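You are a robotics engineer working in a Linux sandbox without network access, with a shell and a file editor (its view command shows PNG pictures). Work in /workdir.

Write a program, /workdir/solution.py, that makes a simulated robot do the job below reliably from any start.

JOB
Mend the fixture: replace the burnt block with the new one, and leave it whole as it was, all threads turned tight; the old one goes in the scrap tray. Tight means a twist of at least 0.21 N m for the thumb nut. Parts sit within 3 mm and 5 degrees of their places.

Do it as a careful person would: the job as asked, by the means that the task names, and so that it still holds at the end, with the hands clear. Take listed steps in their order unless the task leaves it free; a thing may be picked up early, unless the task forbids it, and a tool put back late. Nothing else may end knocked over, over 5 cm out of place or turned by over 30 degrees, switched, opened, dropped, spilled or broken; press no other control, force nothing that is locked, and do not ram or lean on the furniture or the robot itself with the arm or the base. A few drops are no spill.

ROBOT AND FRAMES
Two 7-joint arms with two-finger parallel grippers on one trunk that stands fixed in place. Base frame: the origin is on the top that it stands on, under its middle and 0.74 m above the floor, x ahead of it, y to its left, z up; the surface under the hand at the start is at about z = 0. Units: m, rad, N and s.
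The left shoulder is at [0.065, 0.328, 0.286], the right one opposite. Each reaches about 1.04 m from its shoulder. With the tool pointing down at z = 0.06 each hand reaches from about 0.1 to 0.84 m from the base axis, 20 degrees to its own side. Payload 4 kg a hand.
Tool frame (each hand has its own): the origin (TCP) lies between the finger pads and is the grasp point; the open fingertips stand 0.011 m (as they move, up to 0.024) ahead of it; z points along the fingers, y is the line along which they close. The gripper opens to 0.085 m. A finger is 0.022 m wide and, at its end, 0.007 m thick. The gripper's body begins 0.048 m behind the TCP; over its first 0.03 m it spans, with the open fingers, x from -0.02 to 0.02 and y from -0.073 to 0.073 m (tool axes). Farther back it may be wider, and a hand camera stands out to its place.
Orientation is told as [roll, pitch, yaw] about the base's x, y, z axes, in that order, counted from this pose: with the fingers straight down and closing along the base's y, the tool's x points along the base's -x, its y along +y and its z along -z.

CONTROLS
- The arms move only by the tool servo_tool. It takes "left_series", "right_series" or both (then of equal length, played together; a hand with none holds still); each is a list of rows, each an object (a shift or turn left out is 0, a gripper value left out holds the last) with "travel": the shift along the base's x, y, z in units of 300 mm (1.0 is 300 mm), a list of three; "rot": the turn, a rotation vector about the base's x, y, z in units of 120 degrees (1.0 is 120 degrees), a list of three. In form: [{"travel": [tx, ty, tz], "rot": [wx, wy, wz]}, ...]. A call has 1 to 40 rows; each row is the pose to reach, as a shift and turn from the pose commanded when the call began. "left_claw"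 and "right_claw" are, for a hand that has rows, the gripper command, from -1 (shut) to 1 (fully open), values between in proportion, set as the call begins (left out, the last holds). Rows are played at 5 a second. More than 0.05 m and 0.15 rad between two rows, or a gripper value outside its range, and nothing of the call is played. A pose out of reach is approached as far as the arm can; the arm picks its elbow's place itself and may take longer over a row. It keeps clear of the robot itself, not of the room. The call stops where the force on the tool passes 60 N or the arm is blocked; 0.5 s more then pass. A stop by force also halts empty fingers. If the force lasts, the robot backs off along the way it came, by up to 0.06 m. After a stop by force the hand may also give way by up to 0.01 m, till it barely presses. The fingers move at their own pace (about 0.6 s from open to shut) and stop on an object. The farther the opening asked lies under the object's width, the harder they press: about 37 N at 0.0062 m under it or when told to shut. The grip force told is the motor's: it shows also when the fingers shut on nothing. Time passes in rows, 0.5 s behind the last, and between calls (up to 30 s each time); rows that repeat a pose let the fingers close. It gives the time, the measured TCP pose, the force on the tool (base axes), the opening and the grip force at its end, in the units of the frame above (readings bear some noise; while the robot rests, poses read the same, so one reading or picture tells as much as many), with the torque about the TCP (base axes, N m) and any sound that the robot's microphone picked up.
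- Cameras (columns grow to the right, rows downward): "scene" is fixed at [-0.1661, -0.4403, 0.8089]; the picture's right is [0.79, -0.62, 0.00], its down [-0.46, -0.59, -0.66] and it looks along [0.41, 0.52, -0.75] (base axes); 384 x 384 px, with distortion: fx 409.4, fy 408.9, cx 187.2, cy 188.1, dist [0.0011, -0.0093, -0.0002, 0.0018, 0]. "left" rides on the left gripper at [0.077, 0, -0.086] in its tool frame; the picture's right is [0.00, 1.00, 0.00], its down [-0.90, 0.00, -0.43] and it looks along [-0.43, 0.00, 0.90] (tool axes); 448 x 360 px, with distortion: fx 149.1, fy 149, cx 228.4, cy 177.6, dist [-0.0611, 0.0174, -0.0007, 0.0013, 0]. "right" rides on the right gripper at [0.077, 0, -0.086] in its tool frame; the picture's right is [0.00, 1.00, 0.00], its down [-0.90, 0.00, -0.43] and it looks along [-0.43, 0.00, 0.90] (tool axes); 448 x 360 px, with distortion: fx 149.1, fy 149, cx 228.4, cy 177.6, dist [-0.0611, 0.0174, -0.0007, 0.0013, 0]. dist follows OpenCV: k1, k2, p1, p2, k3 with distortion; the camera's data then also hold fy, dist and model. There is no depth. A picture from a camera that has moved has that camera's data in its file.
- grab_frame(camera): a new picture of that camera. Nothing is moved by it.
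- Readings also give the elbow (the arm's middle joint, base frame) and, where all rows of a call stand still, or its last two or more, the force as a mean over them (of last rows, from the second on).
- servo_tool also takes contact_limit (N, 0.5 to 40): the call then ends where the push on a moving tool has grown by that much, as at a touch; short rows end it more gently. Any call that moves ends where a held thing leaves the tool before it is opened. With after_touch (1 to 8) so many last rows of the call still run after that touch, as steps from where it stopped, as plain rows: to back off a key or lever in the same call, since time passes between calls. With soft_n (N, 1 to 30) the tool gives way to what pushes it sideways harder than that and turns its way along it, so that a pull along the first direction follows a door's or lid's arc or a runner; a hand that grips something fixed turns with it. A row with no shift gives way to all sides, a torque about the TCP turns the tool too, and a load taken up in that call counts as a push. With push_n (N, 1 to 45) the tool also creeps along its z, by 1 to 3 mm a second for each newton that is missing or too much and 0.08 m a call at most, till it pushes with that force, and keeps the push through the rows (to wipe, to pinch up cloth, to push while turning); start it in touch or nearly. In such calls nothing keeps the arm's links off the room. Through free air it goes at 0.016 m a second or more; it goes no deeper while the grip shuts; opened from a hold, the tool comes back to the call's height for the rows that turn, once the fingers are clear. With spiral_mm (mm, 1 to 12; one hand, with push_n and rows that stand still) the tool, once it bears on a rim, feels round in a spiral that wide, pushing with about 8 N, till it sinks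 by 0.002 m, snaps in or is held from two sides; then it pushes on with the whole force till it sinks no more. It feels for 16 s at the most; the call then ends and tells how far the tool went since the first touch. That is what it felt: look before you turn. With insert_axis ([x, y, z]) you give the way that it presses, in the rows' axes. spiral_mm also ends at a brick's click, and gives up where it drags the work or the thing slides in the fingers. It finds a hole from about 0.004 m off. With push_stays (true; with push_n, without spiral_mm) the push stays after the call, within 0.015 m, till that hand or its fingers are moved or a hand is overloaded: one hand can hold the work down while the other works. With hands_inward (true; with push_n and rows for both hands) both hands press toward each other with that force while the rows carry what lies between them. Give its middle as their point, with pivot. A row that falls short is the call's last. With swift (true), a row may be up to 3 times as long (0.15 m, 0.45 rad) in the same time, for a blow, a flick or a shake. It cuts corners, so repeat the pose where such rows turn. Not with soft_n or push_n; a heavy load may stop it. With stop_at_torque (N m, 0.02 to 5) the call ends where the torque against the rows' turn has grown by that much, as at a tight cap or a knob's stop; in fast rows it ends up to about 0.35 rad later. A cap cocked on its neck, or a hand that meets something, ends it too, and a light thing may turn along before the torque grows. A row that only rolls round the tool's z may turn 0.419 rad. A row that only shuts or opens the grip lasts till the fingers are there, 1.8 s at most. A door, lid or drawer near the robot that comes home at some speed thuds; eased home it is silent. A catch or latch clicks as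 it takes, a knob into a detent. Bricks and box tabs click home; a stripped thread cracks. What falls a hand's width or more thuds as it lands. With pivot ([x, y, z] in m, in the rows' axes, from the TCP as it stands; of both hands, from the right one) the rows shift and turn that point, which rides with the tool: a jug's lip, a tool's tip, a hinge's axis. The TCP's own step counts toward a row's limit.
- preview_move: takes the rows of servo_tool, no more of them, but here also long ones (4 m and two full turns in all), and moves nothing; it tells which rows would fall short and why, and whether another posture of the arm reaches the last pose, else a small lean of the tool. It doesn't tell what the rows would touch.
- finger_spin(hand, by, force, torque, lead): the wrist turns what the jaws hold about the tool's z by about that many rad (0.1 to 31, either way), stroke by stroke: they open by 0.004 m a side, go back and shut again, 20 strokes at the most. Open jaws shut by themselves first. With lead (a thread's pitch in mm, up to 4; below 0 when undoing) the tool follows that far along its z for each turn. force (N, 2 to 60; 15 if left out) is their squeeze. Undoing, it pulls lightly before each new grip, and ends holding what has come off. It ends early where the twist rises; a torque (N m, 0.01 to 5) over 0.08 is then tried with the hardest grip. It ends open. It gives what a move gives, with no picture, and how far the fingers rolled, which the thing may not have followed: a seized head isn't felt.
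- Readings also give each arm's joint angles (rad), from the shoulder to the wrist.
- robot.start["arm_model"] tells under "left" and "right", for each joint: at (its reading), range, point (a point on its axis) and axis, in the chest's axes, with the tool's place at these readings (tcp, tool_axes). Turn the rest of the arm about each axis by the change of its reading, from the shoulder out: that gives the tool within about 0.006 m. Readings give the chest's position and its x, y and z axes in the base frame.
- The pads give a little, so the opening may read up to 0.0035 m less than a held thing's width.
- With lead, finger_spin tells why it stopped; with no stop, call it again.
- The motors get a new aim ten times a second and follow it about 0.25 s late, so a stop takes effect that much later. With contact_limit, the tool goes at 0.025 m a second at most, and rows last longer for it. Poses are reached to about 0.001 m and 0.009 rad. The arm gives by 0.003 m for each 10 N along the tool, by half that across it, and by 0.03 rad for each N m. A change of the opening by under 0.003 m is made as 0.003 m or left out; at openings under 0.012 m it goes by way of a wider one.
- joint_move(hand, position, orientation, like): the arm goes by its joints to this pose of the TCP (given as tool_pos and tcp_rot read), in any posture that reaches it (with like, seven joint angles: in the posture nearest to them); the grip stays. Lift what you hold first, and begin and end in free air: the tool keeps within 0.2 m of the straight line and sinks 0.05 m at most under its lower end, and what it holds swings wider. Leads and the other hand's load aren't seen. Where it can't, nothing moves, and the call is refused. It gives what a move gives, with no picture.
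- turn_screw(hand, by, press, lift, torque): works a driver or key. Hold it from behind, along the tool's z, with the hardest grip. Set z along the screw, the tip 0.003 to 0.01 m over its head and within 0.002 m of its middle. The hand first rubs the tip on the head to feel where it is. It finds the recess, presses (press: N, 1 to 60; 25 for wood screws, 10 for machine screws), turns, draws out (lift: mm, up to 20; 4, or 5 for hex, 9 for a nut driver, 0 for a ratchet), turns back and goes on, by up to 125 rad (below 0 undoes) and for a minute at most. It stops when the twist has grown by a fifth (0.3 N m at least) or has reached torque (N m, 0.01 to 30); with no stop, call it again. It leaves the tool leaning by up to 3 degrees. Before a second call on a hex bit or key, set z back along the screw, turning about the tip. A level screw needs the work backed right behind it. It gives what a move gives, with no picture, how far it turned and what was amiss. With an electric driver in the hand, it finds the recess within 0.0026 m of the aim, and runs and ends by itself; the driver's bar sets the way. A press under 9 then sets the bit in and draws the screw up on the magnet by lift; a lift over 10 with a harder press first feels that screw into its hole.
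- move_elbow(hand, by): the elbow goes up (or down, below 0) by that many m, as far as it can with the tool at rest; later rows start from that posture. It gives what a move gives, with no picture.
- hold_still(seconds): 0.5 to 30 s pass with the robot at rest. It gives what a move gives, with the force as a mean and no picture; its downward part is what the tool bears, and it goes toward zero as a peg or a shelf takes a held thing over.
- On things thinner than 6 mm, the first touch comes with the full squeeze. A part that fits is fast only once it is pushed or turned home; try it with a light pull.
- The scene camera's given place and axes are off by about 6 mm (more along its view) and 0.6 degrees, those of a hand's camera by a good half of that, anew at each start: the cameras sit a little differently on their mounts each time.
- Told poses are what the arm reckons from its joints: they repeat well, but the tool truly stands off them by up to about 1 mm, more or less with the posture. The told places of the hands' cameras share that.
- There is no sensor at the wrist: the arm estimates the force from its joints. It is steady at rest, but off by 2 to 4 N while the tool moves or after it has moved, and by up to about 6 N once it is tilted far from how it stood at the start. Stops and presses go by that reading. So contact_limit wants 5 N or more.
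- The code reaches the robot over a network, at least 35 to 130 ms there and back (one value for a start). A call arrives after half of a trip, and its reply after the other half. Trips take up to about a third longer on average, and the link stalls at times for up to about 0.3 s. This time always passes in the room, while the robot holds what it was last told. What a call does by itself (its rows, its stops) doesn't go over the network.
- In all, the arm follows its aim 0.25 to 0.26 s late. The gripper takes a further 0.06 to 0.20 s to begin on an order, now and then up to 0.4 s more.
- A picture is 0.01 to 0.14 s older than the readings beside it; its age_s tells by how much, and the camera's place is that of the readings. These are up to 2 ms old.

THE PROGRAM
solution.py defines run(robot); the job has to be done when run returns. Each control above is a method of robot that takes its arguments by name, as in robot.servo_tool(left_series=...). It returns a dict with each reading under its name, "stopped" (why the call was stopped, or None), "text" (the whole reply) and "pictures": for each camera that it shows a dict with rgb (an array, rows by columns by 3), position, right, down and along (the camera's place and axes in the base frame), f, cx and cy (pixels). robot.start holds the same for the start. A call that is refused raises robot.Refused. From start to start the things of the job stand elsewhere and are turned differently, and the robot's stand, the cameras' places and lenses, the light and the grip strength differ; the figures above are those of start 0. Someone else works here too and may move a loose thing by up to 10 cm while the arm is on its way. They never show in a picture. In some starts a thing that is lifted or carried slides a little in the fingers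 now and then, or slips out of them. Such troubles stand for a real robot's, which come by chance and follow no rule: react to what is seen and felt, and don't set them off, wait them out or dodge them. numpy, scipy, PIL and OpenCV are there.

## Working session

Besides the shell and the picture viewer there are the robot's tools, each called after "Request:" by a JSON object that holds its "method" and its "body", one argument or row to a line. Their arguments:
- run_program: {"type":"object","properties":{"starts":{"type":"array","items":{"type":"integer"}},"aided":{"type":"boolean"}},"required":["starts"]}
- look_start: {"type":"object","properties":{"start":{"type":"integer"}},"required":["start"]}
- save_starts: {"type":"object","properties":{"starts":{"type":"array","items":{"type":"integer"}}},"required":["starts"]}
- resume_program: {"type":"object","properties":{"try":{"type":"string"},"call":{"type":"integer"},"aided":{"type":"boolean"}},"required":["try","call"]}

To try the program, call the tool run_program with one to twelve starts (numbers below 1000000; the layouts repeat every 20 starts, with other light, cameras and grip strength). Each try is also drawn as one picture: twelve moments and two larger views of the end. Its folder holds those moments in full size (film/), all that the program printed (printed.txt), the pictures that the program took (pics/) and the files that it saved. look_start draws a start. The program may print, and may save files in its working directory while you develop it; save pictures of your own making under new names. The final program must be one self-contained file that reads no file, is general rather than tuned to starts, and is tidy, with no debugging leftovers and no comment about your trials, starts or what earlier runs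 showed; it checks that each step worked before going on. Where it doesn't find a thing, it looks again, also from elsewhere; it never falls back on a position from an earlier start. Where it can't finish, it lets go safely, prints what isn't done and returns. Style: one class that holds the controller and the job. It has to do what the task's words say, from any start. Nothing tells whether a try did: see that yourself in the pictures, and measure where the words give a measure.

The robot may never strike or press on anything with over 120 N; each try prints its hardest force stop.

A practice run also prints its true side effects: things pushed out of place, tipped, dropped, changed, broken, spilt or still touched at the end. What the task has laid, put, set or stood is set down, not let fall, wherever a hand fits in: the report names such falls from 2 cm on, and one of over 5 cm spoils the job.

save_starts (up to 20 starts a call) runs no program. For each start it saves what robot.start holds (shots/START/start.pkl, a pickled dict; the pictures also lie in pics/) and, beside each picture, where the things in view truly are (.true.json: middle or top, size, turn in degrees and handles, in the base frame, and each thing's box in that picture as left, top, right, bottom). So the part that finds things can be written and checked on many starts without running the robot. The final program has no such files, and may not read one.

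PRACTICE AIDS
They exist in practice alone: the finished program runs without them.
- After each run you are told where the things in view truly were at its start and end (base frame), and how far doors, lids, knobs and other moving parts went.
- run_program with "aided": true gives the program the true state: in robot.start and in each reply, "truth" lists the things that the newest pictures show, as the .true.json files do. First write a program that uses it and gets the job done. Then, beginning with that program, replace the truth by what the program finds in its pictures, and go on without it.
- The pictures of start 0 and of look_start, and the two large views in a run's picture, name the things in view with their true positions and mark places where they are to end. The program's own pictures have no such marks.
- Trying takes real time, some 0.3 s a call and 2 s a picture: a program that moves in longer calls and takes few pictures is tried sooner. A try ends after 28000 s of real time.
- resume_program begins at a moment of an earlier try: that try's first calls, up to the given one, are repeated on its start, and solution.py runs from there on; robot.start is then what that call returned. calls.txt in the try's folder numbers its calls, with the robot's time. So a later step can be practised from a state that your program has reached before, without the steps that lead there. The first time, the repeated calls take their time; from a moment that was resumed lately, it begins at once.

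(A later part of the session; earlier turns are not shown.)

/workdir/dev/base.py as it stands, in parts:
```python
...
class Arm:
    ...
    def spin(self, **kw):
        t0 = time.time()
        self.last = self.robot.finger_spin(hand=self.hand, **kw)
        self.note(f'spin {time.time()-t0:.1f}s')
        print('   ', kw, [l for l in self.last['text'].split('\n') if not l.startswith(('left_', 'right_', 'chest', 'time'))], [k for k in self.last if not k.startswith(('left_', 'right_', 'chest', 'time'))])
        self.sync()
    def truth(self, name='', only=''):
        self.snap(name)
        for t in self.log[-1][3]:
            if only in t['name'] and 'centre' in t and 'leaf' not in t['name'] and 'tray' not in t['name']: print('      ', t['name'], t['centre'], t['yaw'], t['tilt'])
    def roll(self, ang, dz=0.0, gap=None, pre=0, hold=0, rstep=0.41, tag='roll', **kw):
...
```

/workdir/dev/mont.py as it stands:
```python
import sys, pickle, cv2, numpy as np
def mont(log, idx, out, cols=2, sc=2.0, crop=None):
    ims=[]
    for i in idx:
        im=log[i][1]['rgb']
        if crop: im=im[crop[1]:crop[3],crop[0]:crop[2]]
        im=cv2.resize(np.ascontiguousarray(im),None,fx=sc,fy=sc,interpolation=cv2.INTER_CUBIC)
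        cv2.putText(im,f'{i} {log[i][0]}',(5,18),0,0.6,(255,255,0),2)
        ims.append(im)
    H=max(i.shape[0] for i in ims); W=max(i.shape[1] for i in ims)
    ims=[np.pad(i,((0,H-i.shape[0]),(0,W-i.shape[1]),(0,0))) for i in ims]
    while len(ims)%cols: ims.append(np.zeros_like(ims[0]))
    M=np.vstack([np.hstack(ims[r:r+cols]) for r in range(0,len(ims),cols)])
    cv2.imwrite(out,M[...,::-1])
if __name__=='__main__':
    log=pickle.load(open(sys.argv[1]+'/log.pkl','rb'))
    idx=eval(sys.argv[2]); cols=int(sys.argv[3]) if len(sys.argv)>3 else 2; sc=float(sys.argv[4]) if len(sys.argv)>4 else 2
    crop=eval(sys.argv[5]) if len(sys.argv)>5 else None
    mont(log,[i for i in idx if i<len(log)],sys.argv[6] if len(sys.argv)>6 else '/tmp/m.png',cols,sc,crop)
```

```bash
cd /workdir && for s in 0 12; do grep -v "0.19, 0.083" runs/014_start$s/printed.txt | sed -E 's/ q=.*stop=None.*//; s/ r=\[[^]]*\]//; s/ +/ /g' | awk '/^pull/{f=1} f' | head -42 | cut -c1-170; echo; done; grep -h "^\[" runs/014_start*/printed.txt | sort | uniq | awk 'NR%8==0' ; grep "^back" runs/014_start0/printed.txt | cut -c1-30; grep -h "^undo" runs/014_start0/printed.txt | sed -E 's/ q=.*stop=None.*//; s/ r=\[[^]]*\]//; s/ +/ /g'
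```

```text
pull 2.1s t=98.5 p=[0.2052, 0.0701, 0.1142] cmd=[0.205, 0.07, 0.1149] F=[-0.1, -1.3, -0.9] T=[0.27, -0.1, -0.09] gap=0.0276 f=17.3
move 1.2s t=99.2 p=[0.2051, 0.0698, 0.1249] cmd=[0.205, 0.07, 0.125] F=[-1.2, -1.0, -0.5] T=[0.2, -0.2, 0.0] gap=0.0276 f=17.2
 thumb nut [0.204, 0.07, 0.107] -178.0 0
to 1.7s t=100.4 p=[0.2049, 0.0697, 0.1174] cmd=[0.205, 0.07, 0.118] F=[-0.9, -1.6, 0.6] T=[0.32, -0.17, 0.08] gap=0.0276 f=17.0
trim 1.3s t=101.4 p=[0.2058, 0.0707, 0.1181] cmd=[0.2051, 0.0703, 0.1186] F=[-0.2, -1.5, 0.7] T=[0.25, -0.04, 0.01] gap=0.0276 f=17.3
trim 1.3s t=102.4 p=[0.2048, 0.0697, 0.1182] cmd=[0.2043, 0.0696, 0.1185] F=[0.0, -2.1, 1.5] T=[0.42, 0.11, -0.01] gap=0.0276 f=17.1
trim 1.2s t=103.3 p=[0.2047, 0.0697, 0.1181] cmd=[0.2045, 0.0699, 0.1183] F=[0.0, -2.2, 1.5] T=[0.45, 0.1, -0.01] gap=0.0276 f=17.0
 ins 3.0s t=105.3 p=[0.2055, 0.0701, 0.1084] cmd=[0.2045, 0.0699, 0.1075] F=[1.4, -3.1, 3.2] T=[0.37, 0.03, 0.14] gap=0.0276 f=17.6
 thumb nut [0.205, 0.07, 0.091] -178.0 0
do 3.6s t=107.0 p=[0.205, 0.0699, 0.1076] cmd=[0.2045, 0.0699, 0.1072] F=[1.0, -1.9, 3.5] T=[0.11, 0.35, 0.11] gap=0.0276 f=17.8
 thumb nut [0.205, 0.07, 0.091] 93.0 0
pull 1.4s t=108.0 p=[0.205, 0.0699, 0.1076] cmd=[0.2045, 0.0699, 0.1132] F=[2.4, 1.8, -9.6] T=[0.22, 0.3, 0.08] gap=0.0276 f=17.3
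 thumb nut [0.205, 0.07, 0.091] 93.0 0
relax 1.3s t=109.1 p=[0.205, 0.0699, 0.1076] cmd=[0.2045, 0.0699, 0.1072] F=[1.1, -1.6, 2.7] T=[0.09, 0.33, 0.08] gap=0.0276 f=16.6
do 4.1s t=110.9 p=[0.2048, 0.0701, 0.1073] cmd=[0.2045, 0.0699, 0.1069] F=[0.7, -3.4, 3.8] T=[0.38, 0.19, 0.07] gap=0.0276 f=17.0
 thumb nut [0.205, 0.07, 0.09] 3.0 0
pull 1.2s t=112.0 p=[0.2048, 0.0701, 0.1074] cmd=[0.2045, 0.0699, 0.1129] F=[2.6, 0.2, -11.3] T=[0.49, 0.17, 0.05] gap=0.0276 f=17.3
 thumb nut [0.205, 0.07, 0.09] 3.0 0
relax 1.1s t=113.1 p=[0.2048, 0.0701, 0.1074] cmd=[0.2045, 0.0699, 0.1069] F=[0.7, -3.0, 3.0] T=[0.39, 0.17, 0.04] gap=0.0276 f=17.2
do 2.9s t=115.5 p=[0.2047, 0.0698, 0.1071] cmd=[0.2045, 0.0699, 0.1066] F=[-0.8, -1.9, 2.7] T=[0.3, -0.17, 0.06] gap=0.0276 f=16.8
 thumb nut [0.205, 0.07, 0.09] -87.0 0
pull 1.2s t=116.6 p=[0.2046, 0.0698, 0.1072] cmd=[0.2045, 0.0699, 0.1126] F=[1.1, 1.7, -11.6] T=[0.42, -0.17, 0.03] gap=0.0276 f=17.3
 thumb nut [0.205, 0.07, 0.09] -87.0 0
relax 1.3s t=117.6 p=[0.2047, 0.0698, 0.1072] cmd=[0.2045, 0.0699, 0.1066] F=[-1.0, -1.8, 2.0] T=[0.3, -0.2, 0.0] gap=0.0276 f=17.0
ease 1.2s t=118.6 p=[0.2046, 0.0698, 0.1072] cmd=[0.2045, 0.0699, 0.1081] F=[-0.2, -0.8, -3.2] T=[0.35, -0.2, 0.01] gap=0.0276 f=17.0
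open 0.9s t=119.6 p=[0.2045, 0.0701, 0.1082] cmd=[0.2045, 0.0699, 0.1081] F=[0.6, -1.6, 0.2] T=[0.37, -0.01, 0.0] gap=0.0421 f=0.1
back 3.7s t=123.6 p=[0.2053, 0.0698, 0.1074] cmd=[0.2045, 0.0699, 0.1081] F=[1.0, -1.2, -0.5] T=[0.28, 0.15, -0.01] gap=0.0421 f=0.1
grip 2.5s t=125.0 p=[0.205, 0.0699, 0.1081] cmd=[0.2045, 0.0699, 0.1081] F=[0.1, -1.9, -0.1] T=[0.31, -0.14, 0.03] gap=0.0276 f=18.1
do 8.7s t=129.2 p=[0.205, 0.0695, 0.1069] cmd=[0.2045, 0.0699, 0.1071] F=[1.9, -3.5, -0.5] T=[0.09, -0.02, 0.05] gap=0.0276 f=17.4
 thumb nut [0.205, 0.07, 0.089] 3.0 0
open 1.2s t=130.4 p=[0.2045, 0.0702, 0.107] cmd=[0.2045, 0.0699, 0.1071] F=[0.7, -0.7, -1.0] T=[0.2, 0.08, -0.08] gap=0.0421 f=0.1
back 5.2s t=134.7 p=[0.2049, 0.0699, 0.1065] cmd=[0.2045, 0.0699, 0.1071] F=[0.7, -1.9, -0.2] T=[0.41, -0.07, -0.1] gap=0.0421 f=0.1
grip 1.2s t=135.7 p=[0.2048, 0.0695, 0.1064] cmd=[0.2045, 0.0699, 0.1071] F=[0.5, -1.7, 0.2] T=[0.37, -0.03, -0.11] gap=0.0276 f=17.6
do 2.7s t=137.0 p=[0.2047, 0.0698, 0.1061] cmd=[0.2045, 0.0699, 0.1062] F=[1.0, -1.4, 0.9] T=[0.4, -0.03, -0.09] gap=0.0276 f=17.6 q=[0.654, 0.721, -0.871, 1.847, 0.686, 
 ['stopped in row 3 (right hand): the torque grew by the amount asked; the commanded pose is now the measured one']
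 thumb nut [0.205, 0.07, 0.089] -34.0 0
spin 8.1s t=144.2 p=[0.2051, 0.0702, 0.106] cmd=[0.2047, 0.0698, 0.1061] F=[0.1, -3.0, 0.0] T=[0.52, -0.1, 0.09] gap=0.0416 f=0.0
 {'by': 1.5, 'lead': 1.25, 'torque': 0.35} ['fingers rolled: 1.501', 'strokes: 2'] ['stopped', 'text', 'fingers rolled', 'strokes', 'truth', 'pictures']
 thumb nut [0.205, 0.07, 0.089] -120.0 0

pull 1.3s t=97.3 p=[0.1053, 0.0702, 0.1144] cmd=[0.105, 0.07, 0.1149] F=[0.1, -0.1, -0.1] T=[0.08, 0.13, 0.05] gap=0.0276 f=16.4
move 2.0s t=98.1 p=[0.1049, 0.0701, 0.1249] cmd=[0.105, 0.07, 0.125] F=[-0.2, 0.6, -0.9] T=[0.03, 0.02, 0.02] gap=0.0276 f=16.7
 thumb nut [0.105, 0.07, 0.107] -164.0 0
to 1.3s t=99.1 p=[0.1054, 0.0696, 0.1174] cmd=[0.105, 0.07, 0.118] F=[-0.9, 0.5, -0.4] T=[0.06, -0.07, 0.15] gap=0.0276 f=16.9
trim 1.3s t=100.0 p=[0.1044, 0.0702, 0.1185] cmd=[0.1046, 0.0704, 0.1186] F=[-0.9, 0.5, -0.4] T=[0.13, -0.09, 0.09] gap=0.0276 f=16.1
trim 1.2s t=101.0 p=[0.106, 0.0706, 0.1182] cmd=[0.1052, 0.0702, 0.1181] F=[-1.1, 0.5, -0.5] T=[0.08, -0.09, 0.0] gap=0.0276 f=16.7
trim 1.2s t=101.9 p=[0.1039, 0.0696, 0.1176] cmd=[0.1042, 0.0696, 0.1179] F=[-0.2, 0.5, -0.7] T=[0.0, -0.03, 0.08] gap=0.0276 f=16.1
 ins 2.8s t=103.9 p=[0.1048, 0.0695, 0.1087] cmd=[0.1042, 0.0696, 0.1075] F=[1.4, 0.1, 3.2] T=[0.14, 0.05, 0.17] gap=0.0276 f=16.8
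 thumb nut [0.105, 0.07, 0.091] -164.0 0
do 3.0s t=105.5 p=[0.1048, 0.0707, 0.1077] cmd=[0.1042, 0.0696, 0.1072] F=[0.9, 2.0, 2.5] T=[0.16, -0.05, 0.05] gap=0.0276 f=16.2
 thumb nut [0.105, 0.07, 0.091] 106.0 0
pull 2.0s t=107.0 p=[0.1048, 0.0707, 0.1078] cmd=[0.1042, 0.0696, 0.1132] F=[1.4, 5.7, -10.1] T=[0.2, -0.1, 0.1] gap=0.0276 f=20.4
 thumb nut [0.105, 0.07, 0.091] 106.0 0
relax 1.3s t=108.1 p=[0.1048, 0.0707, 0.1078] cmd=[0.1042, 0.0696, 0.1072] F=[1.3, 2.2, 2.9] T=[0.08, -0.07, 0.09] gap=0.0276 f=21.4
do 2.8s t=109.7 p=[0.1057, 0.0704, 0.1075] cmd=[0.1042, 0.0696, 0.1069] F=[2.6, 0.1, 2.2] T=[0.37, 0.09, 0.15] gap=0.0276 f=21.1
 thumb nut [0.105, 0.07, 0.09] 16.0 0
pull 1.6s t=110.7 p=[0.1056, 0.0704, 0.1076] cmd=[0.1042, 0.0696, 0.1129] F=[3.7, 4.2, -12.4] T=[0.36, 0.0, 0.12] gap=0.0276 f=20.7
 thumb nut [0.105, 0.07, 0.09] 16.0 0
relax 1.2s t=111.7 p=[0.1056, 0.0704, 0.1076] cmd=[0.1042, 0.0696, 0.1069] F=[2.6, 0.4, 2.3] T=[0.27, -0.07, 0.14] gap=0.0276 f=21.4
do 4.7s t=114.1 p=[0.1055, 0.0694, 0.107] cmd=[0.1042, 0.0696, 0.1066] F=[3.6, -0.4, 2.5] T=[0.27, -0.08, 0.03] gap=0.0276 f=20.7
 thumb nut [0.105, 0.07, 0.09] -74.0 0
pull 1.5s t=115.1 p=[0.1055, 0.0693, 0.1071] cmd=[0.1042, 0.0696, 0.1126] F=[4.2, 3.5, -11.8] T=[0.17, -0.04, 0.04] gap=0.0276 f=20.6
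 thumb nut [0.105, 0.07, 0.09] -74.0 0
relax 1.2s t=116.1 p=[0.1055, 0.0693, 0.1071] cmd=[0.1042, 0.0696, 0.1066] F=[3.1, -0.5, 3.1] T=[0.07, -0.08, 0.06] gap=0.0276 f=20.9
ease 1.3s t=117.1 p=[0.1055, 0.0693, 0.1071] cmd=[0.1042, 0.0696, 0.1081] F=[3.4, 0.6, -1.8] T=[0.14, -0.06, 0.06] gap=0.0276 f=20.7
open 0.9s t=118.5 p=[0.1055, 0.0693, 0.107] cmd=[0.1042, 0.0696, 0.1081] F=[0.1, -0.6, 0.3] T=[0.16, 0.11, 0.05] gap=0.042 f=0.1
back 3.9s t=122.5 p=[0.1051, 0.0696, 0.1078] cmd=[0.1042, 0.0696, 0.1081] F=[-1.0, -1.0, 0.2] T=[0.19, -0.09, 0.14] gap=0.042 f=0.0
grip 2.0s t=123.5 p=[0.1049, 0.0695, 0.1076] cmd=[0.1042, 0.0696, 0.1081] F=[0.1, -0.8, 0.4] T=[0.15, 0.12, 0.01] gap=0.0276 f=15.9
do 2.3s t=124.9 p=[0.1048, 0.0699, 0.1074] cmd=[0.1042, 0.0696, 0.1071] F=[0.2, 0.6, -0.2] T=[0.08, 0.05, 0.02] gap=0.0276 f=20.3 q=[0.883, 0.667, -0.85, 1.923, 0.658, 0.
 ['stopped in row 3 (right hand): the torque grew by the amount asked; the commanded pose is now the measured one']
 thumb nut [0.105, 0.07, 0.09] -114.0 0
spin 8.6s t=132.2 p=[0.1048, 0.0701, 0.107] cmd=[0.1048, 0.0699, 0.1074] F=[-0.6, 0.8, -0.2] T=[-0.1, -0.09, 0.06] gap=0.0416 f=0.0
 {'by': 1.5, 'lead': 1.25, 'torque': 0.35} ['fingers rolled: 1.501', 'strokes: 2'] ['stopped', 'text', 'fingers rolled', 'strokes', 'truth', 'pictures']
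 thumb nut [0.105, 0.07, 0.09] 160.0 0

[-0.0159, -0.0091, 0.5481]
[-0.036, -0.062, 0.596]
[-0.0489, -0.057, 0.5869]
[-0.087, -0.0961, 0.6029]
[0.3171, -0.0999, 0.5281]
[0.334, -0.1021, 0.5088]
[0.3641, -0.213, 0.5518]
[0.379, -0.213, 0.534]
back 4.3s          t=19.4 p=[0
back 3.6s          t=29.8 p=[0
back 4.6s          t=40.5 p=[0
back 4.4s          t=50.9 p=[0
back 4.1s          t=61.3 p=[0
back 4.2s          t=72.0 p=[0
back 4.2s          t=82.3 p=[0
back 4.1s          t=92.4 p=[0
back 3.7s          t=123.6 p=[
back 5.2s          t=134.7 p=[
undo 10.4s t=13.9 p=[0.2056, 0.07, 0.1023] cmd=[0.205, 0.07, 0.1024] F=[-0.6, -3.4, 0.8] T=[0.5, -0.09, 0.06] gap=0.0281 f=35.8
undo 11.3s t=24.6 p=[0.2049, 0.0696, 0.1034] cmd=[0.205, 0.07, 0.1034] F=[-0.8, -1.0, 0.5] T=[0.18, -0.04, 0.12] gap=0.0276 f=17.3
undo 8.3s t=35.3 p=[0.2055, 0.07, 0.1039] cmd=[0.205, 0.07, 0.1043] F=[-1.3, -3.0, 0.3] T=[0.4, -0.28, -0.08] gap=0.0276 f=17.3
undo 8.5s t=45.8 p=[0.2051, 0.0698, 0.105] cmd=[0.205, 0.07, 0.1052] F=[-1.5, -1.8, -1.7] T=[0.29, -0.07, -0.03] gap=0.0276 f=18.2
undo 7.1s t=56.2 p=[0.2051, 0.0696, 0.1056] cmd=[0.205, 0.07, 0.1062] F=[-1.8, -1.2, 0.4] T=[0.21, -0.17, 0.07] gap=0.0276 f=17.1
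undo 8.5s t=66.7 p=[0.2052, 0.0699, 0.107] cmd=[0.205, 0.07, 0.1071] F=[-2.1, -1.9, 0.1] T=[0.28, -0.22, -0.08] gap=0.0276 f=17.5
undo 5.9s t=77.1 p=[0.2051, 0.0698, 0.1078] cmd=[0.205, 0.07, 0.1081] F=[0.0, -3.3, -0.3] T=[0.5, 0.08, 0.03] gap=0.0276 f=17.7
undo 6.7s t=87.3 p=[0.2052, 0.07, 0.1087] cmd=[0.205, 0.07, 0.109] F=[-1.5, -1.7, -0.3] T=[0.3, 0.04, -0.12] gap=0.0276 f=17.0
undo 6.9s t=97.5 p=[0.2055, 0.0702, 0.1087] cmd=[0.205, 0.07, 0.1099] F=[0.4, -1.3, -1.4] T=[0.25, 0.0, 0.0] gap=0.0276 f=17.3
```

```bash
cd /workdir && cat dev/base.py > solution.py; cat >> solution.py <<'E'

def run(robot):
    robot.start = robot.hold_still(seconds=0.5)
    A = Arm(robot, 'right')
    A.truth('nut on', 'nut')
    S = 1.5 * np.pi
    A.roll(0.441 + 1.693)
    for i in range(5):
        A.roll(0, gap=0.024, tag='grip')
        A.roll(-S, dz=-0.00125 * 0.75, tag='do')
        A.truth('nut on', 'nut')
        A.roll(0, gap=0.042, tag='open')
        A.roll(S if i < 4 else S / 2, tag='back')
    for tq in (0.3, 0.3, 0.45, 0.6, 0.9, 1.3):
        A.spin(by=12, lead=1.25, torque=tq)
        A.truth('nut on', 'nut')
    print('\n' * 1500)
E
```

```text
(no output)
```

Request:
{"method": "resume_program", "body": {
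  "try": "014_start0",
  "call": 75,
  "aided": true
}}

```text
start 0: the program ran to its end; ended at 344 s after 40 calls; force stops 0; side effects: none; picture: runs/015_start0/film.png
truly, at the start (base frame, m): new block middle [0.192, -0.017, 0.013], turned 38.0 degrees; nest plate middle [0.205, 0.13, 0.033], turned -90.0 degrees; bridge bar middle [0.205, 0.13, 0.065], turned -90.0 degrees; white sleeve middle [0.205, 0.19, 0.051], turned -90.0 degrees; white sleeve middle [0.205, 0.07, 0.051], turned -90.0 degrees; thumb nut middle [0.205, 0.19, 0.083], turned -90.0 degrees; thumb nut middle [0.205, 0.07, 0.083], turned -90.0 degrees; burnt block middle [0.205, 0.13, 0.025], turned -90.0 degrees; scrap tray top [0.145, -0.2, 0.004], turned -93.0 degrees; fixture leaflet middle [0.5, 0.174, 0.133], turned -84.0 degrees; scrap tray middle [0.145, -0.2, 0.014], turned -93.0 degrees
truly, at the end (base frame, m): new block middle [0.192, -0.017, 0.013], turned 38.0 degrees; nest plate middle [0.205, 0.13, 0.033], turned -90.0 degrees; bridge bar middle [0.205, 0.13, 0.065], turned -90.0 degrees; white sleeve middle [0.205, 0.19, 0.051], turned -90.0 degrees; white sleeve middle [0.205, 0.07, 0.051], turned -90.0 degrees; thumb nut middle [0.205, 0.19, 0.083], turned -90.0 degrees; thumb nut middle [0.205, 0.07, 0.083], turned 21.0 degrees; burnt block middle [0.205, 0.13, 0.025], turned -90.0 degrees; scrap tray top [0.145, -0.2, 0.004], turned -93.0 degrees; scrap tray middle [0.145, -0.2, 0.014], turned -93.0 degrees; fixture leaflet middle [0.5, 0.174, 0.133], turned -84.0 degrees
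 0.719, -0.747] stop=the twist at the wrist rose to the torque asked for pics=[]
    {'by': 12, 'lead': 1.25, 'torque': 0.9} ['fingers rolled: 7.732', 'strokes: 5', 'stopped: the twist at the wrist rose to the torque asked for'] ['stopped', 'text', 'fingers rolled', 'strokes', 'truth', 'pictures']
       thumb nut [0.205, 0.19, 0.083] -90.0 0
       thumb nut [0.205, 0.07, 0.083] 21.0 0
spin 63.7s         t=343.8 p=[0.2053, 0.0696, 0.0998] cmd=[0.2045, 0.069, 0.0997] r=[-0.002, -0.004, 2.848] F=[-0.2, -2.0, -0.6] T=[0.38, -0.15, -0.06] gap=0.0423 f=0.2 q=[1.253, 0.543, 0.052, 1.881, -0.045, 0.717, -1.468] stop=it turns too hard, or the strokes slip, at about 1.00 N m pics=[]
    {'by': 12, 'lead': 1.25, 'torque': 1.3} ['fingers rolled: 3.648', 'strokes: 5', 'stopped: it turns too hard, or the strokes slip, at about 1.00 N m'] ['stopped', 'text', 'fingers rolled', 'strokes', 'truth', 'pictures']
       thumb nut [0.205, 0.19, 0.083] -90.0 0
       thumb nut [0.205, 0.07, 0.083] 21.0 0
```

```bash
cd /workdir; grep -v "0.19, 0.083" runs/015_start0/printed.txt | grep . | grep -v "^open\|^back\|^grip" | sed -E 's/ q=.*stop=/ stop=/; s/ +/ /g' | cut -c1-330
```

```text
 thumb nut [0.205, 0.07, 0.089] -120.0 0
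roll 2.0s t=147.7 p=[0.2053, 0.0695, 0.1059] cmd=[0.2051, 0.0702, 0.1058] r=[0.0, -0.002, 0.445] F=[0.6, -1.3, -0.6] T=[0.24, -0.01, -0.05] gap=0.0416 f=0.0 stop=None pics=[]
do 6.2s t=153.5 p=[0.2048, 0.0696, 0.1047] cmd=[0.2051, 0.0702, 0.1049] r=[-0.003, -0.01, 2.007] F=[1.5, -2.1, -0.2] T=[0.28, -0.01, -0.13] gap=0.0276 f=19.1 stop=None pics=[]
 thumb nut [0.205, 0.07, 0.088] -42.0 0
do 4.6s t=164.2 p=[0.2045, 0.0699, 0.104] cmd=[0.2051, 0.0702, 0.1039] r=[-0.004, -0.007, 2.009] F=[0.3, -1.5, -0.5] T=[0.48, 0.09, -0.07] gap=0.0276 f=17.5 stop=None pics=[]
 thumb nut [0.205, 0.07, 0.087] 48.0 0
do 4.6s t=174.4 p=[0.2046, 0.07, 0.1033] cmd=[0.2051, 0.0702, 0.103] r=[-0.003, -0.011, 2.009] F=[0.5, -1.9, -0.4] T=[0.42, 0.17, 0.01] gap=0.0276 f=17.8 stop=None pics=[]
 thumb nut [0.205, 0.07, 0.086] 138.0 0
do 5.7s t=184.8 p=[0.2044, 0.0701, 0.1019] cmd=[0.2051, 0.0702, 0.1021] r=[-0.004, -0.011, 2.011] F=[-1.0, -0.9, -1.2] T=[0.45, 0.2, -0.12] gap=0.0276 f=17.7 stop=None pics=[]
 thumb nut [0.205, 0.07, 0.085] -132.0 0
do 5.9s t=195.0 p=[0.2045, 0.0702, 0.1012] cmd=[0.2051, 0.0702, 0.1011] r=[-0.004, -0.01, 2.014] F=[1.1, -1.1, 0.5] T=[0.1, 0.21, -0.07] gap=0.0276 f=17.4 stop=None pics=[]
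 thumb nut [0.205, 0.07, 0.084] -42.0 0
spin 19.2s t=215.6 p=[0.2046, 0.0704, 0.1007] cmd=[0.2051, 0.0702, 0.1011] r=[-0.002, -0.007, 2.391] F=[1.6, -1.3, -0.8] T=[0.29, 0.12, 0.04] gap=0.0416 f=0.0 stop=the twist at the wrist rose to the torque asked for pics=[]
 {'by': 12, 'lead': 1.25, 'torque': 0.3} ['fingers rolled: 2.688', 'strokes: 3', 'stopped: the twist at the wrist rose to the torque asked for'] ['stopped', 'text', 'fingers rolled', 'strokes', 'truth', 'pictures']
 thumb nut [0.205, 0.07, 0.083] 159.0 0
spin 12.1s t=227.0 p=[0.2045, 0.0704, 0.1004] cmd=[0.2046, 0.0704, 0.1007] r=[0.0, -0.007, 2.285] F=[0.2, -1.8, -0.1] T=[0.4, -0.03, -0.03] gap=0.0416 f=0.1 stop=the twist at the wrist rose to the torque asked for pics=[]
 {'by': 12, 'lead': 1.25, 'torque': 0.3} ['fingers rolled: 0.017', 'strokes: 2', 'stopped: the twist at the wrist rose to the torque asked for'] ['stopped', 'text', 'fingers rolled', 'strokes', 'truth', 'pictures']
 thumb nut [0.205, 0.07, 0.083] 153.0 0
spin 12.3s t=238.5 p=[0.2043, 0.0706, 0.1002] cmd=[0.2045, 0.0704, 0.1004] r=[0.0, -0.007, 2.238] F=[0.9, -0.7, 0.2] T=[0.21, -0.01, 0.0] gap=0.0416 f=0.0 stop=the twist at the wrist rose to the torque asked for pics=[]
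 {'by': 12, 'lead': 1.25, 'torque': 0.45} ['fingers rolled: 0.017', 'strokes: 2', 'stopped: the twist at the wrist rose to the torque asked for'] ['stopped', 'text', 'fingers rolled', 'strokes', 'truth', 'pictures']
 thumb nut [0.205, 0.07, 0.083] 150.0 0
spin 12.2s t=250.3 p=[0.2042, 0.0708, 0.1001] cmd=[0.2043, 0.0706, 0.1002] r=[0.0, -0.009, 2.107] F=[-0.1, -2.6, -0.2] T=[0.48, -0.17, -0.08] gap=0.0416 f=0.1 stop=the twist at the wrist rose to the torque asked for pics=[]
 {'by': 12, 'lead': 1.25, 'torque': 0.6} ['fingers rolled: 0.017', 'strokes: 2', 'stopped: the twist at the wrist rose to the torque asked for'] ['stopped', 'text', 'fingers rolled', 'strokes', 'truth', 'pictures']
 thumb nut [0.205, 0.07, 0.083] 145.0 0
spin 80.3s t=305.2 p=[0.2045, 0.069, 0.0997] cmd=[0.2042, 0.0708, 0.1001] r=[-0.003, 0.005, -2.489] F=[-0.3, -1.3, -0.3] T=[0.23, -0.1, -0.07] gap=0.0412 f=0.0 stop=the twist at the wrist rose to the torque asked for pics=[]
 {'by': 12, 'lead': 1.25, 'torque': 0.9} ['fingers rolled: 7.732', 'strokes: 5', 'stopped: the twist at the wrist rose to the torque asked for'] ['stopped', 'text', 'fingers rolled', 'strokes', 'truth', 'pictures']
 thumb nut [0.205, 0.07, 0.083] 21.0 0
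spin 63.7s t=343.8 p=[0.2053, 0.0696, 0.0998] cmd=[0.2045, 0.069, 0.0997] r=[-0.002, -0.004, 2.848] F=[-0.2, -2.0, -0.6] T=[0.38, -0.15, -0.06] gap=0.0423 f=0.2 stop=it turns too hard, or the strokes slip, at about 1.00 N m pics=[]
 {'by': 12, 'lead': 1.25, 'torque': 1.3} ['fingers rolled: 3.648', 'strokes: 5', 'stopped: it turns too hard, or the strokes slip, at about 1.00 N m'] ['stopped', 'text', 'fingers rolled', 'strokes', 'truth', 'pictures']
 thumb nut [0.205, 0.07, 0.083] 21.0 0
```

```bash
cd /workdir; ls runs/014_start0/pics | head -20; cat runs/014_start0/pics/$(ls runs/014_start0/pics | grep right.json | tail -1); df -h . | tail -1; python3 - <<'E'
import pickle,numpy as np
for s in range(20):
    d=pickle.load(open(f'shots/{s}/start.pkl','rb'))
    print(s,d['left_tool_pos'],d['left_tcp_rot'],d['right_tool_pos'],d['right_tcp_rot'],d['left_joint angles'],d['right_joint angles'],d['chest position'],d['arm_model']['left']['point'][0])
E
```

```text
000_left.json
000_left.png
000_right.json
000_right.png
000_scene.json
000_scene.png
059_right.json
059_right.png
066_right.json
066_right.png
068_right.json
068_right.png
070_right.json
070_right.png
074_right.json
074_right.png
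076_right.json
076_right.png
080_right.json
080_right.png
{"position": [0.2141, 0.1465, 0.1916], "right": [0.9924, -0.1229, -0.0044], "down": [-0.1091, -0.8963, 0.4298], "along": [-0.0568, -0.4261, -0.9029], "f": 149.1, "cx": 228.4, "cy": 177.6, "fy": 149.0, "dist": [-0.0611, 0.0174, -0.0007, 0.0013, 0], "model": "radial", "age_s": 0.076}/dev/vda        252G  1.6G   80G   2% /
0 [0.363, 0.2813, 0.335] [0.0, 0.0, 0.0] [0.4423, -0.1251, 0.2841] [-0.002, 0.0, 0.0] [2.054, -0.611, 1.19, 1.798, 0.562, 1.593, 2.22] [0.052, 0.393, -0.635, 1.525, 0.239, 1.302, 2.428] [0.0002, 0.0, 0.2859] [0.06, 0.33, -0.1283]
1 [0.3565, 0.5498, 0.3689] [0.0, 0.0, 0.0] [0.3723, 0.0584, 0.3277] [0.002, -0.002, 0.0] [-0.33, 0.129, 0.367, 1.525, -0.047, 1.494, -2.445] [0.901, 0.454, 0.014, 1.203, -0.005, 1.484, 2.255] [-0.0001, 0.0001, 0.2857] [0.06, 0.33, -0.1283]
2 [0.3987, 0.5294, 0.3733] [0.0, 0.0, 0.0] [0.3763, -0.0046, 0.3738] [0.0, 0.0, -0.002] [-0.126, 0.194, 0.52, 1.449, -0.096, 1.524, -2.499] [0.794, 0.339, -0.003, 1.232, 0.0, 1.573, 2.344] [0.0001, 0.0001, 0.2856] [0.06, 0.33, -0.1283]
3 [0.4255, 0.5822, 0.2747] [0.002, 0.0, 0.0] [0.3759, 0.012, 0.2934] [0.0, 0.0, -0.002] [-0.318, 0.36, 0.412, 1.545, -0.148, 1.267, -2.393] [0.82, 0.389, -0.003, 1.412, 0.002, 1.339, 2.318] [-0.0002, -0.0001, 0.2858] [0.06, 0.33, -0.1283]
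4 [0.4083, 0.2115, 0.3371] [0.0, 0.0, 0.0] [0.3623, -0.1032, 0.3809] [0.0, 0.0, 0.0] [-0.218, 0.19, -0.658, 1.593, 0.117, 1.398, 2.69] [0.358, 0.169, -0.347, 1.445, 0.059, 1.536, 2.438] [-0.0001, -0.0001, 0.2856] [0.06, 0.33, -0.1283]
5 [0.4824, 0.471, 0.2747] [0.0, 0.0, 0.0] [0.375, 0.0278, 0.3402] [0.0, 0.0, 0.0] [0.33, 0.471, 1.007, 1.553, -0.405, 1.34, -2.421] [0.853, 0.398, 0.01, 1.248, -0.005, 1.494, 2.299] [-0.0001, 0.0001, 0.2858] [0.06, 0.33, -0.1283]
6 [0.4334, 0.4058, 0.3323] [0.0, -0.002, -0.002] [0.458, -0.0427, 0.3624] [0.0, 0.0, 0.0] [0.812, 0.4, 1.461, 1.616, -0.4, 1.485, -2.464] [0.524, 0.442, -0.175, 1.119, 0.075, 1.587, 2.461] [-0.0001, 0.0001, 0.2857] [0.06, 0.33, -0.1283]
7 [0.414, 0.3526, 0.3335] [0.0, -0.002, 0.0] [0.3759, 0.0102, 0.3437] [0.0, 0.0, 0.0] [1.962, -0.571, 1.414, 1.684, 0.564, 1.559, 2.557] [0.82, 0.367, 0.0, 1.285, 0.0, 1.491, 2.323] [-0.0, -0.0002, 0.2857] [0.06, 0.33, -0.1283]
8 [0.4002, 0.2261, 0.2816] [0.002, -0.003, -0.002] [0.369, -0.0724, 0.3577] [0.0, -0.002, 0.0] [-0.173, 0.183, -0.553, 1.772, 0.105, 1.213, 2.733] [0.469, 0.229, -0.291, 1.445, 0.068, 1.477, 2.382] [-0.0, 0.0002, 0.2858] [0.06, 0.33, -0.1283]
9 [0.4157, 0.4747, 0.3357] [0.0, 0.0, 0.0] [0.3755, 0.0025, 0.3258] [0.002, 0.0, 0.0] [0.471, 0.271, 1.131, 1.595, -0.248, 1.435, -2.463] [0.812, 0.356, 0.003, 1.356, -0.002, 1.428, 2.335] [0.0001, 0.0, 0.2856] [0.06, 0.33, -0.1283]
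10 [0.3735, 0.5036, 0.3449] [0.0, 0.0, 0.0] [0.4501, 0.0912, 0.3061] [0.0, 0.0, 0.002] [-0.072, 0.113, 0.501, 1.627, -0.054, 1.415, -2.566] [0.82, 0.665, -0.003, 0.909, 0.002, 1.567, 2.321] [-0.0001, 0.0, 0.2857] [0.06, 0.33, -0.1283]
11 [0.4086, 0.4972, 0.3166] [0.0, 0.0, 0.0] [0.3764, -0.008, 0.303] [0.002, 0.0, 0.0] [-0.112, 0.195, 0.419, 1.621, -0.08, 1.342, -2.601] [0.771, 0.351, -0.03, 1.44, 0.009, 1.349, 2.34] [0.0002, 0.0, 0.2859] [0.06, 0.33, -0.1283]
12 [0.4224, 0.4636, 0.3143] [0.0, 0.0, 0.0] [0.3761, -0.0077, 0.3223] [0.0, 0.0, -0.001] [0.396, 0.255, 0.969, 1.642, -0.215, 1.358, -2.538] [0.792, 0.342, 0.0, 1.391, 0.0, 1.408, 2.349] [-0.0001, -0.0001, 0.2858] [0.06, 0.33, -0.1283]
13 [0.4291, 0.6179, 0.2939] [0.0, 0.0, 0.0] [0.3728, 0.052, 0.3222] [0.001, 0.0, 0.0] [-0.475, 0.396, 0.286, 1.412, -0.112, 1.349, -2.375] [0.892, 0.443, 0.017, 1.236, -0.007, 1.461, 2.265] [0.0, 0.0001, 0.2857] [0.06, 0.33, -0.1283]
14 [0.4323, 0.3287, 0.3798] [0.0, -0.002, -0.002] [0.4529, -0.0778, 0.3718] [0.0, 0.0, 0.002] [1.037, 0.3, 1.412, 1.504, -0.297, 1.587, -2.777] [0.361, 0.394, -0.339, 1.18, 0.127, 1.588, 2.47] [0.0, -0.0001, 0.2856] [0.06, 0.33, -0.1283]
15 [0.449, 0.3071, 0.3781] [0.0, -0.003, 0.0] [0.4502, -0.0938, 0.3136] [0.0, 0.0, 0.0] [-0.808, 0.482, -1.41, 1.405, 0.476, 1.641, 2.599] [0.29, 0.386, -0.38, 1.386, 0.143, 1.396, 2.473] [-0.0001, -0.0002, 0.2859] [0.06, 0.33, -0.1283]
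16 [0.4161, 0.1957, 0.3683] [0.0, -0.002, 0.0] [0.4476, -0.1058, 0.2937] [0.0, 0.0, 0.0] [-0.466, 0.339, -1.161, 1.461, 0.311, 1.543, 2.459] [0.134, 0.407, -0.579, 1.461, 0.223, 1.34, 2.416] [0.0, 0.0001, 0.2858] [0.06, 0.33, -0.1283]
17 [0.454, -0.0751, 0.3552] [0.0, 0.0, 0.0] [0.3912, -0.6038, 0.3453] [0.0, 0.0, 0.0] [0.719, 0.656, -0.202, 0.782, 0.124, 1.71, 2.279] [-0.532, 0.281, 0.225, 1.407, -0.063, 1.461, -2.386] [-0.0001, 0.0001, 0.2857] [0.06, 0.33, -0.1283]
18 [0.3808, 0.4981, 0.3728] [0.0, 0.0, -0.001] [0.3762, 0.0109, 0.3536] [0.0, 0.0, 0.0] [0.009, 0.115, 0.572, 1.541, -0.063, 1.504, -2.576] [0.834, 0.367, 0.021, 1.253, -0.007, 1.522, 2.327] [0.0001, -0.0, 0.2859] [0.06, 0.33, -0.1283]
19 [0.4122, 0.4724, 0.36] [0.0, 0.0, 0.0] [0.3763, 0.0126, 0.3448] [0.0, -0.002, 0.0] [0.471, 0.236, 1.107, 1.538, -0.209, 1.497, -2.503] [0.85, 0.37, 0.042, 1.276, -0.014, 1.496, 2.332] [-0.0002, -0.0, 0.2859] [0.06, 0.33, -0.1283]
```

```bash
cd /workdir; python3 - <<'E'
import pickle
for r in ('002','006','007'):
    log=pickle.load(open(f'runs/{r}_start0/log.pkl','rb'))
    print(r,[(i,l[0]) for i,l in enumerate(log)])
E
python3 dev/mont.py runs/002_start0 "list(range(12))" 4 1.0 None /tmp/m.png
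```

```text
002 [(0, 'high'), (1, 'mid'), (2, 'low'), (3, 'over'), (4, 'overnut'), (5, 'y90'), (6, 'y-90'), (7, 'y-180'), (8, 'leaf'), (9, 'leaf'), (10, 'leaf'), (11, 'gap0.06'), (12, 'gap0.04'), (13, 'gap0.03'), (14, 'gap0.02'), (15, 'gap0.0')]
006 [(0, 'nut over stud'), (1, 'held nut'), (2, 'down nut'), (3, 'left nut'), (4, 'at nut'), (5, 'spun'), (6, 'nut over stud'), (7, 'held nut'), (8, 'down nut'), (9, 'left nut'), (10, 'bar on'), (11, 'bar gripped'), (12, 'held bar'), (13, 'down bar'), (14, 'left bar'), (15, 'sleeve on'), (16, 'sleeve gripped'), (17, 'held sleeve'), (18, 'down sleeve'), (19, 'left sleeve'), (20, 'sleeve on'), (21, 'sleeve gripped'), (22, 'held sleeve'), (23, 'down sleeve'), (24, 'left sleeve'), (25, 'plate on'), (26, 'plate gripped'), (27, 'held plate'), (28, 'down plate'), (29, 'left plate'), (30, 'block on'), (31, 'block on'), (32, 'block on'), (33, 'block gripped'), (34, 'block lifted'), (35, 'block lifted'), (36, 'seat'), (37, 'seat'), (38, 'seat')]
007 [(0, 'burnt(0, 0)'), (1, 'burnt(1, 0)'), (2, 'burnt(2, 0)'), (3, 'burnt(0, 1)'), (4, 'burnt(0, 2)'), (5, 'tray'), (6, 'tray'), (7, 'prepick'), (8, 'held new'), (9, 'hover new'), (10, 'new in'), (11, 'prepick'), (12, 'hover plate'), (13, 'plate(0, 0)'), (14, 'plate(1, 0)'), (15, 'plate(2, 0)'), (16, 'plate(3, 0)'), (17, 'plate(0, 1.5)'), (18, 'plate(0, 2.5)'), (19, 'plate in'), (20, 'prepick'), (21, 'hover sleeve'), (22, 'sleeve(0, 0)'), (23, 'sleeve(1, 0)'), (24, 'sleeve(2, 0)'), (25, 'sleeve(3, 0)'), (26, 'sleeve(0, 1.5)'), (27, 'sleeve(0, 2.5)'), (28, 'sleeve in'), (29, 'prepick'), (30, 'hover sleeve'), (31, 'sleeve in'), (32, 'prepick'), (33, 'hover bar'), (34, 'bar in'), (35, 'prepick'), (36, 'hover nut')]
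```

View /tmp/m.png

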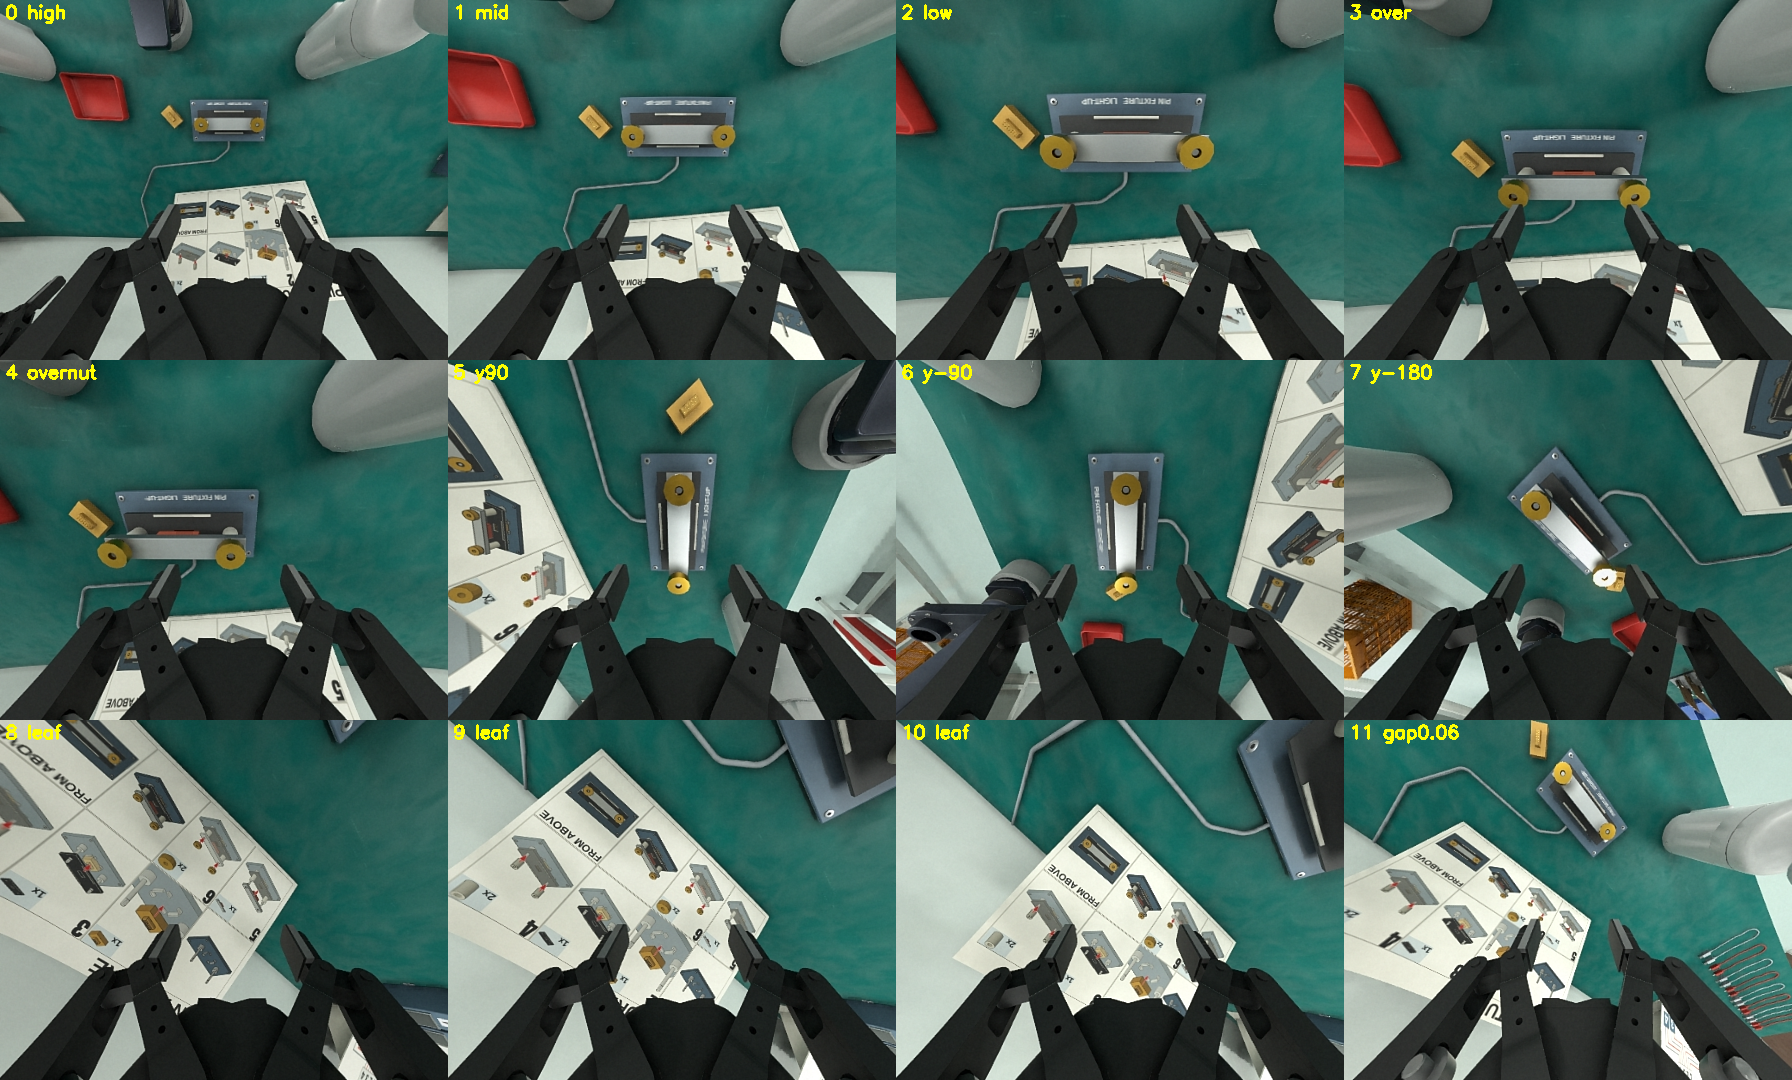

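```bash
cd /workdir; python3 - <<'E'
import pickle,cv2,numpy as np
L={r:pickle.load(open(f'runs/{r}_start0/log.pkl','rb')) for r in ('006','007')}
items=[('007',7),('007',8),('007',9),('007',10),('006',31),('006',33),('006',36),('006',38),('007',11),('007',12),('007',19),('007',21),('007',32),('007',33),('007',35),('007',36)]
ims=[]
for r,i in items:
    im=L[r][i][1]['rgb'][110:270,148:308]
    im=cv2.resize(np.ascontiguousarray(im),None,fx=2.9,fy=2.9,interpolation=cv2.INTER_CUBIC)
    cv2.putText(im,f'{r} {i} {L[r][i][0]}',(5,18),0,0.6,(255,255,0),2); ims.append(im)
cv2.imwrite('/tmp/m.png',np.vstack([np.hstack(ims[i:i+4]) for i in range(0,16,4)])[...,::-1])
E
```

```text
(no output)
```

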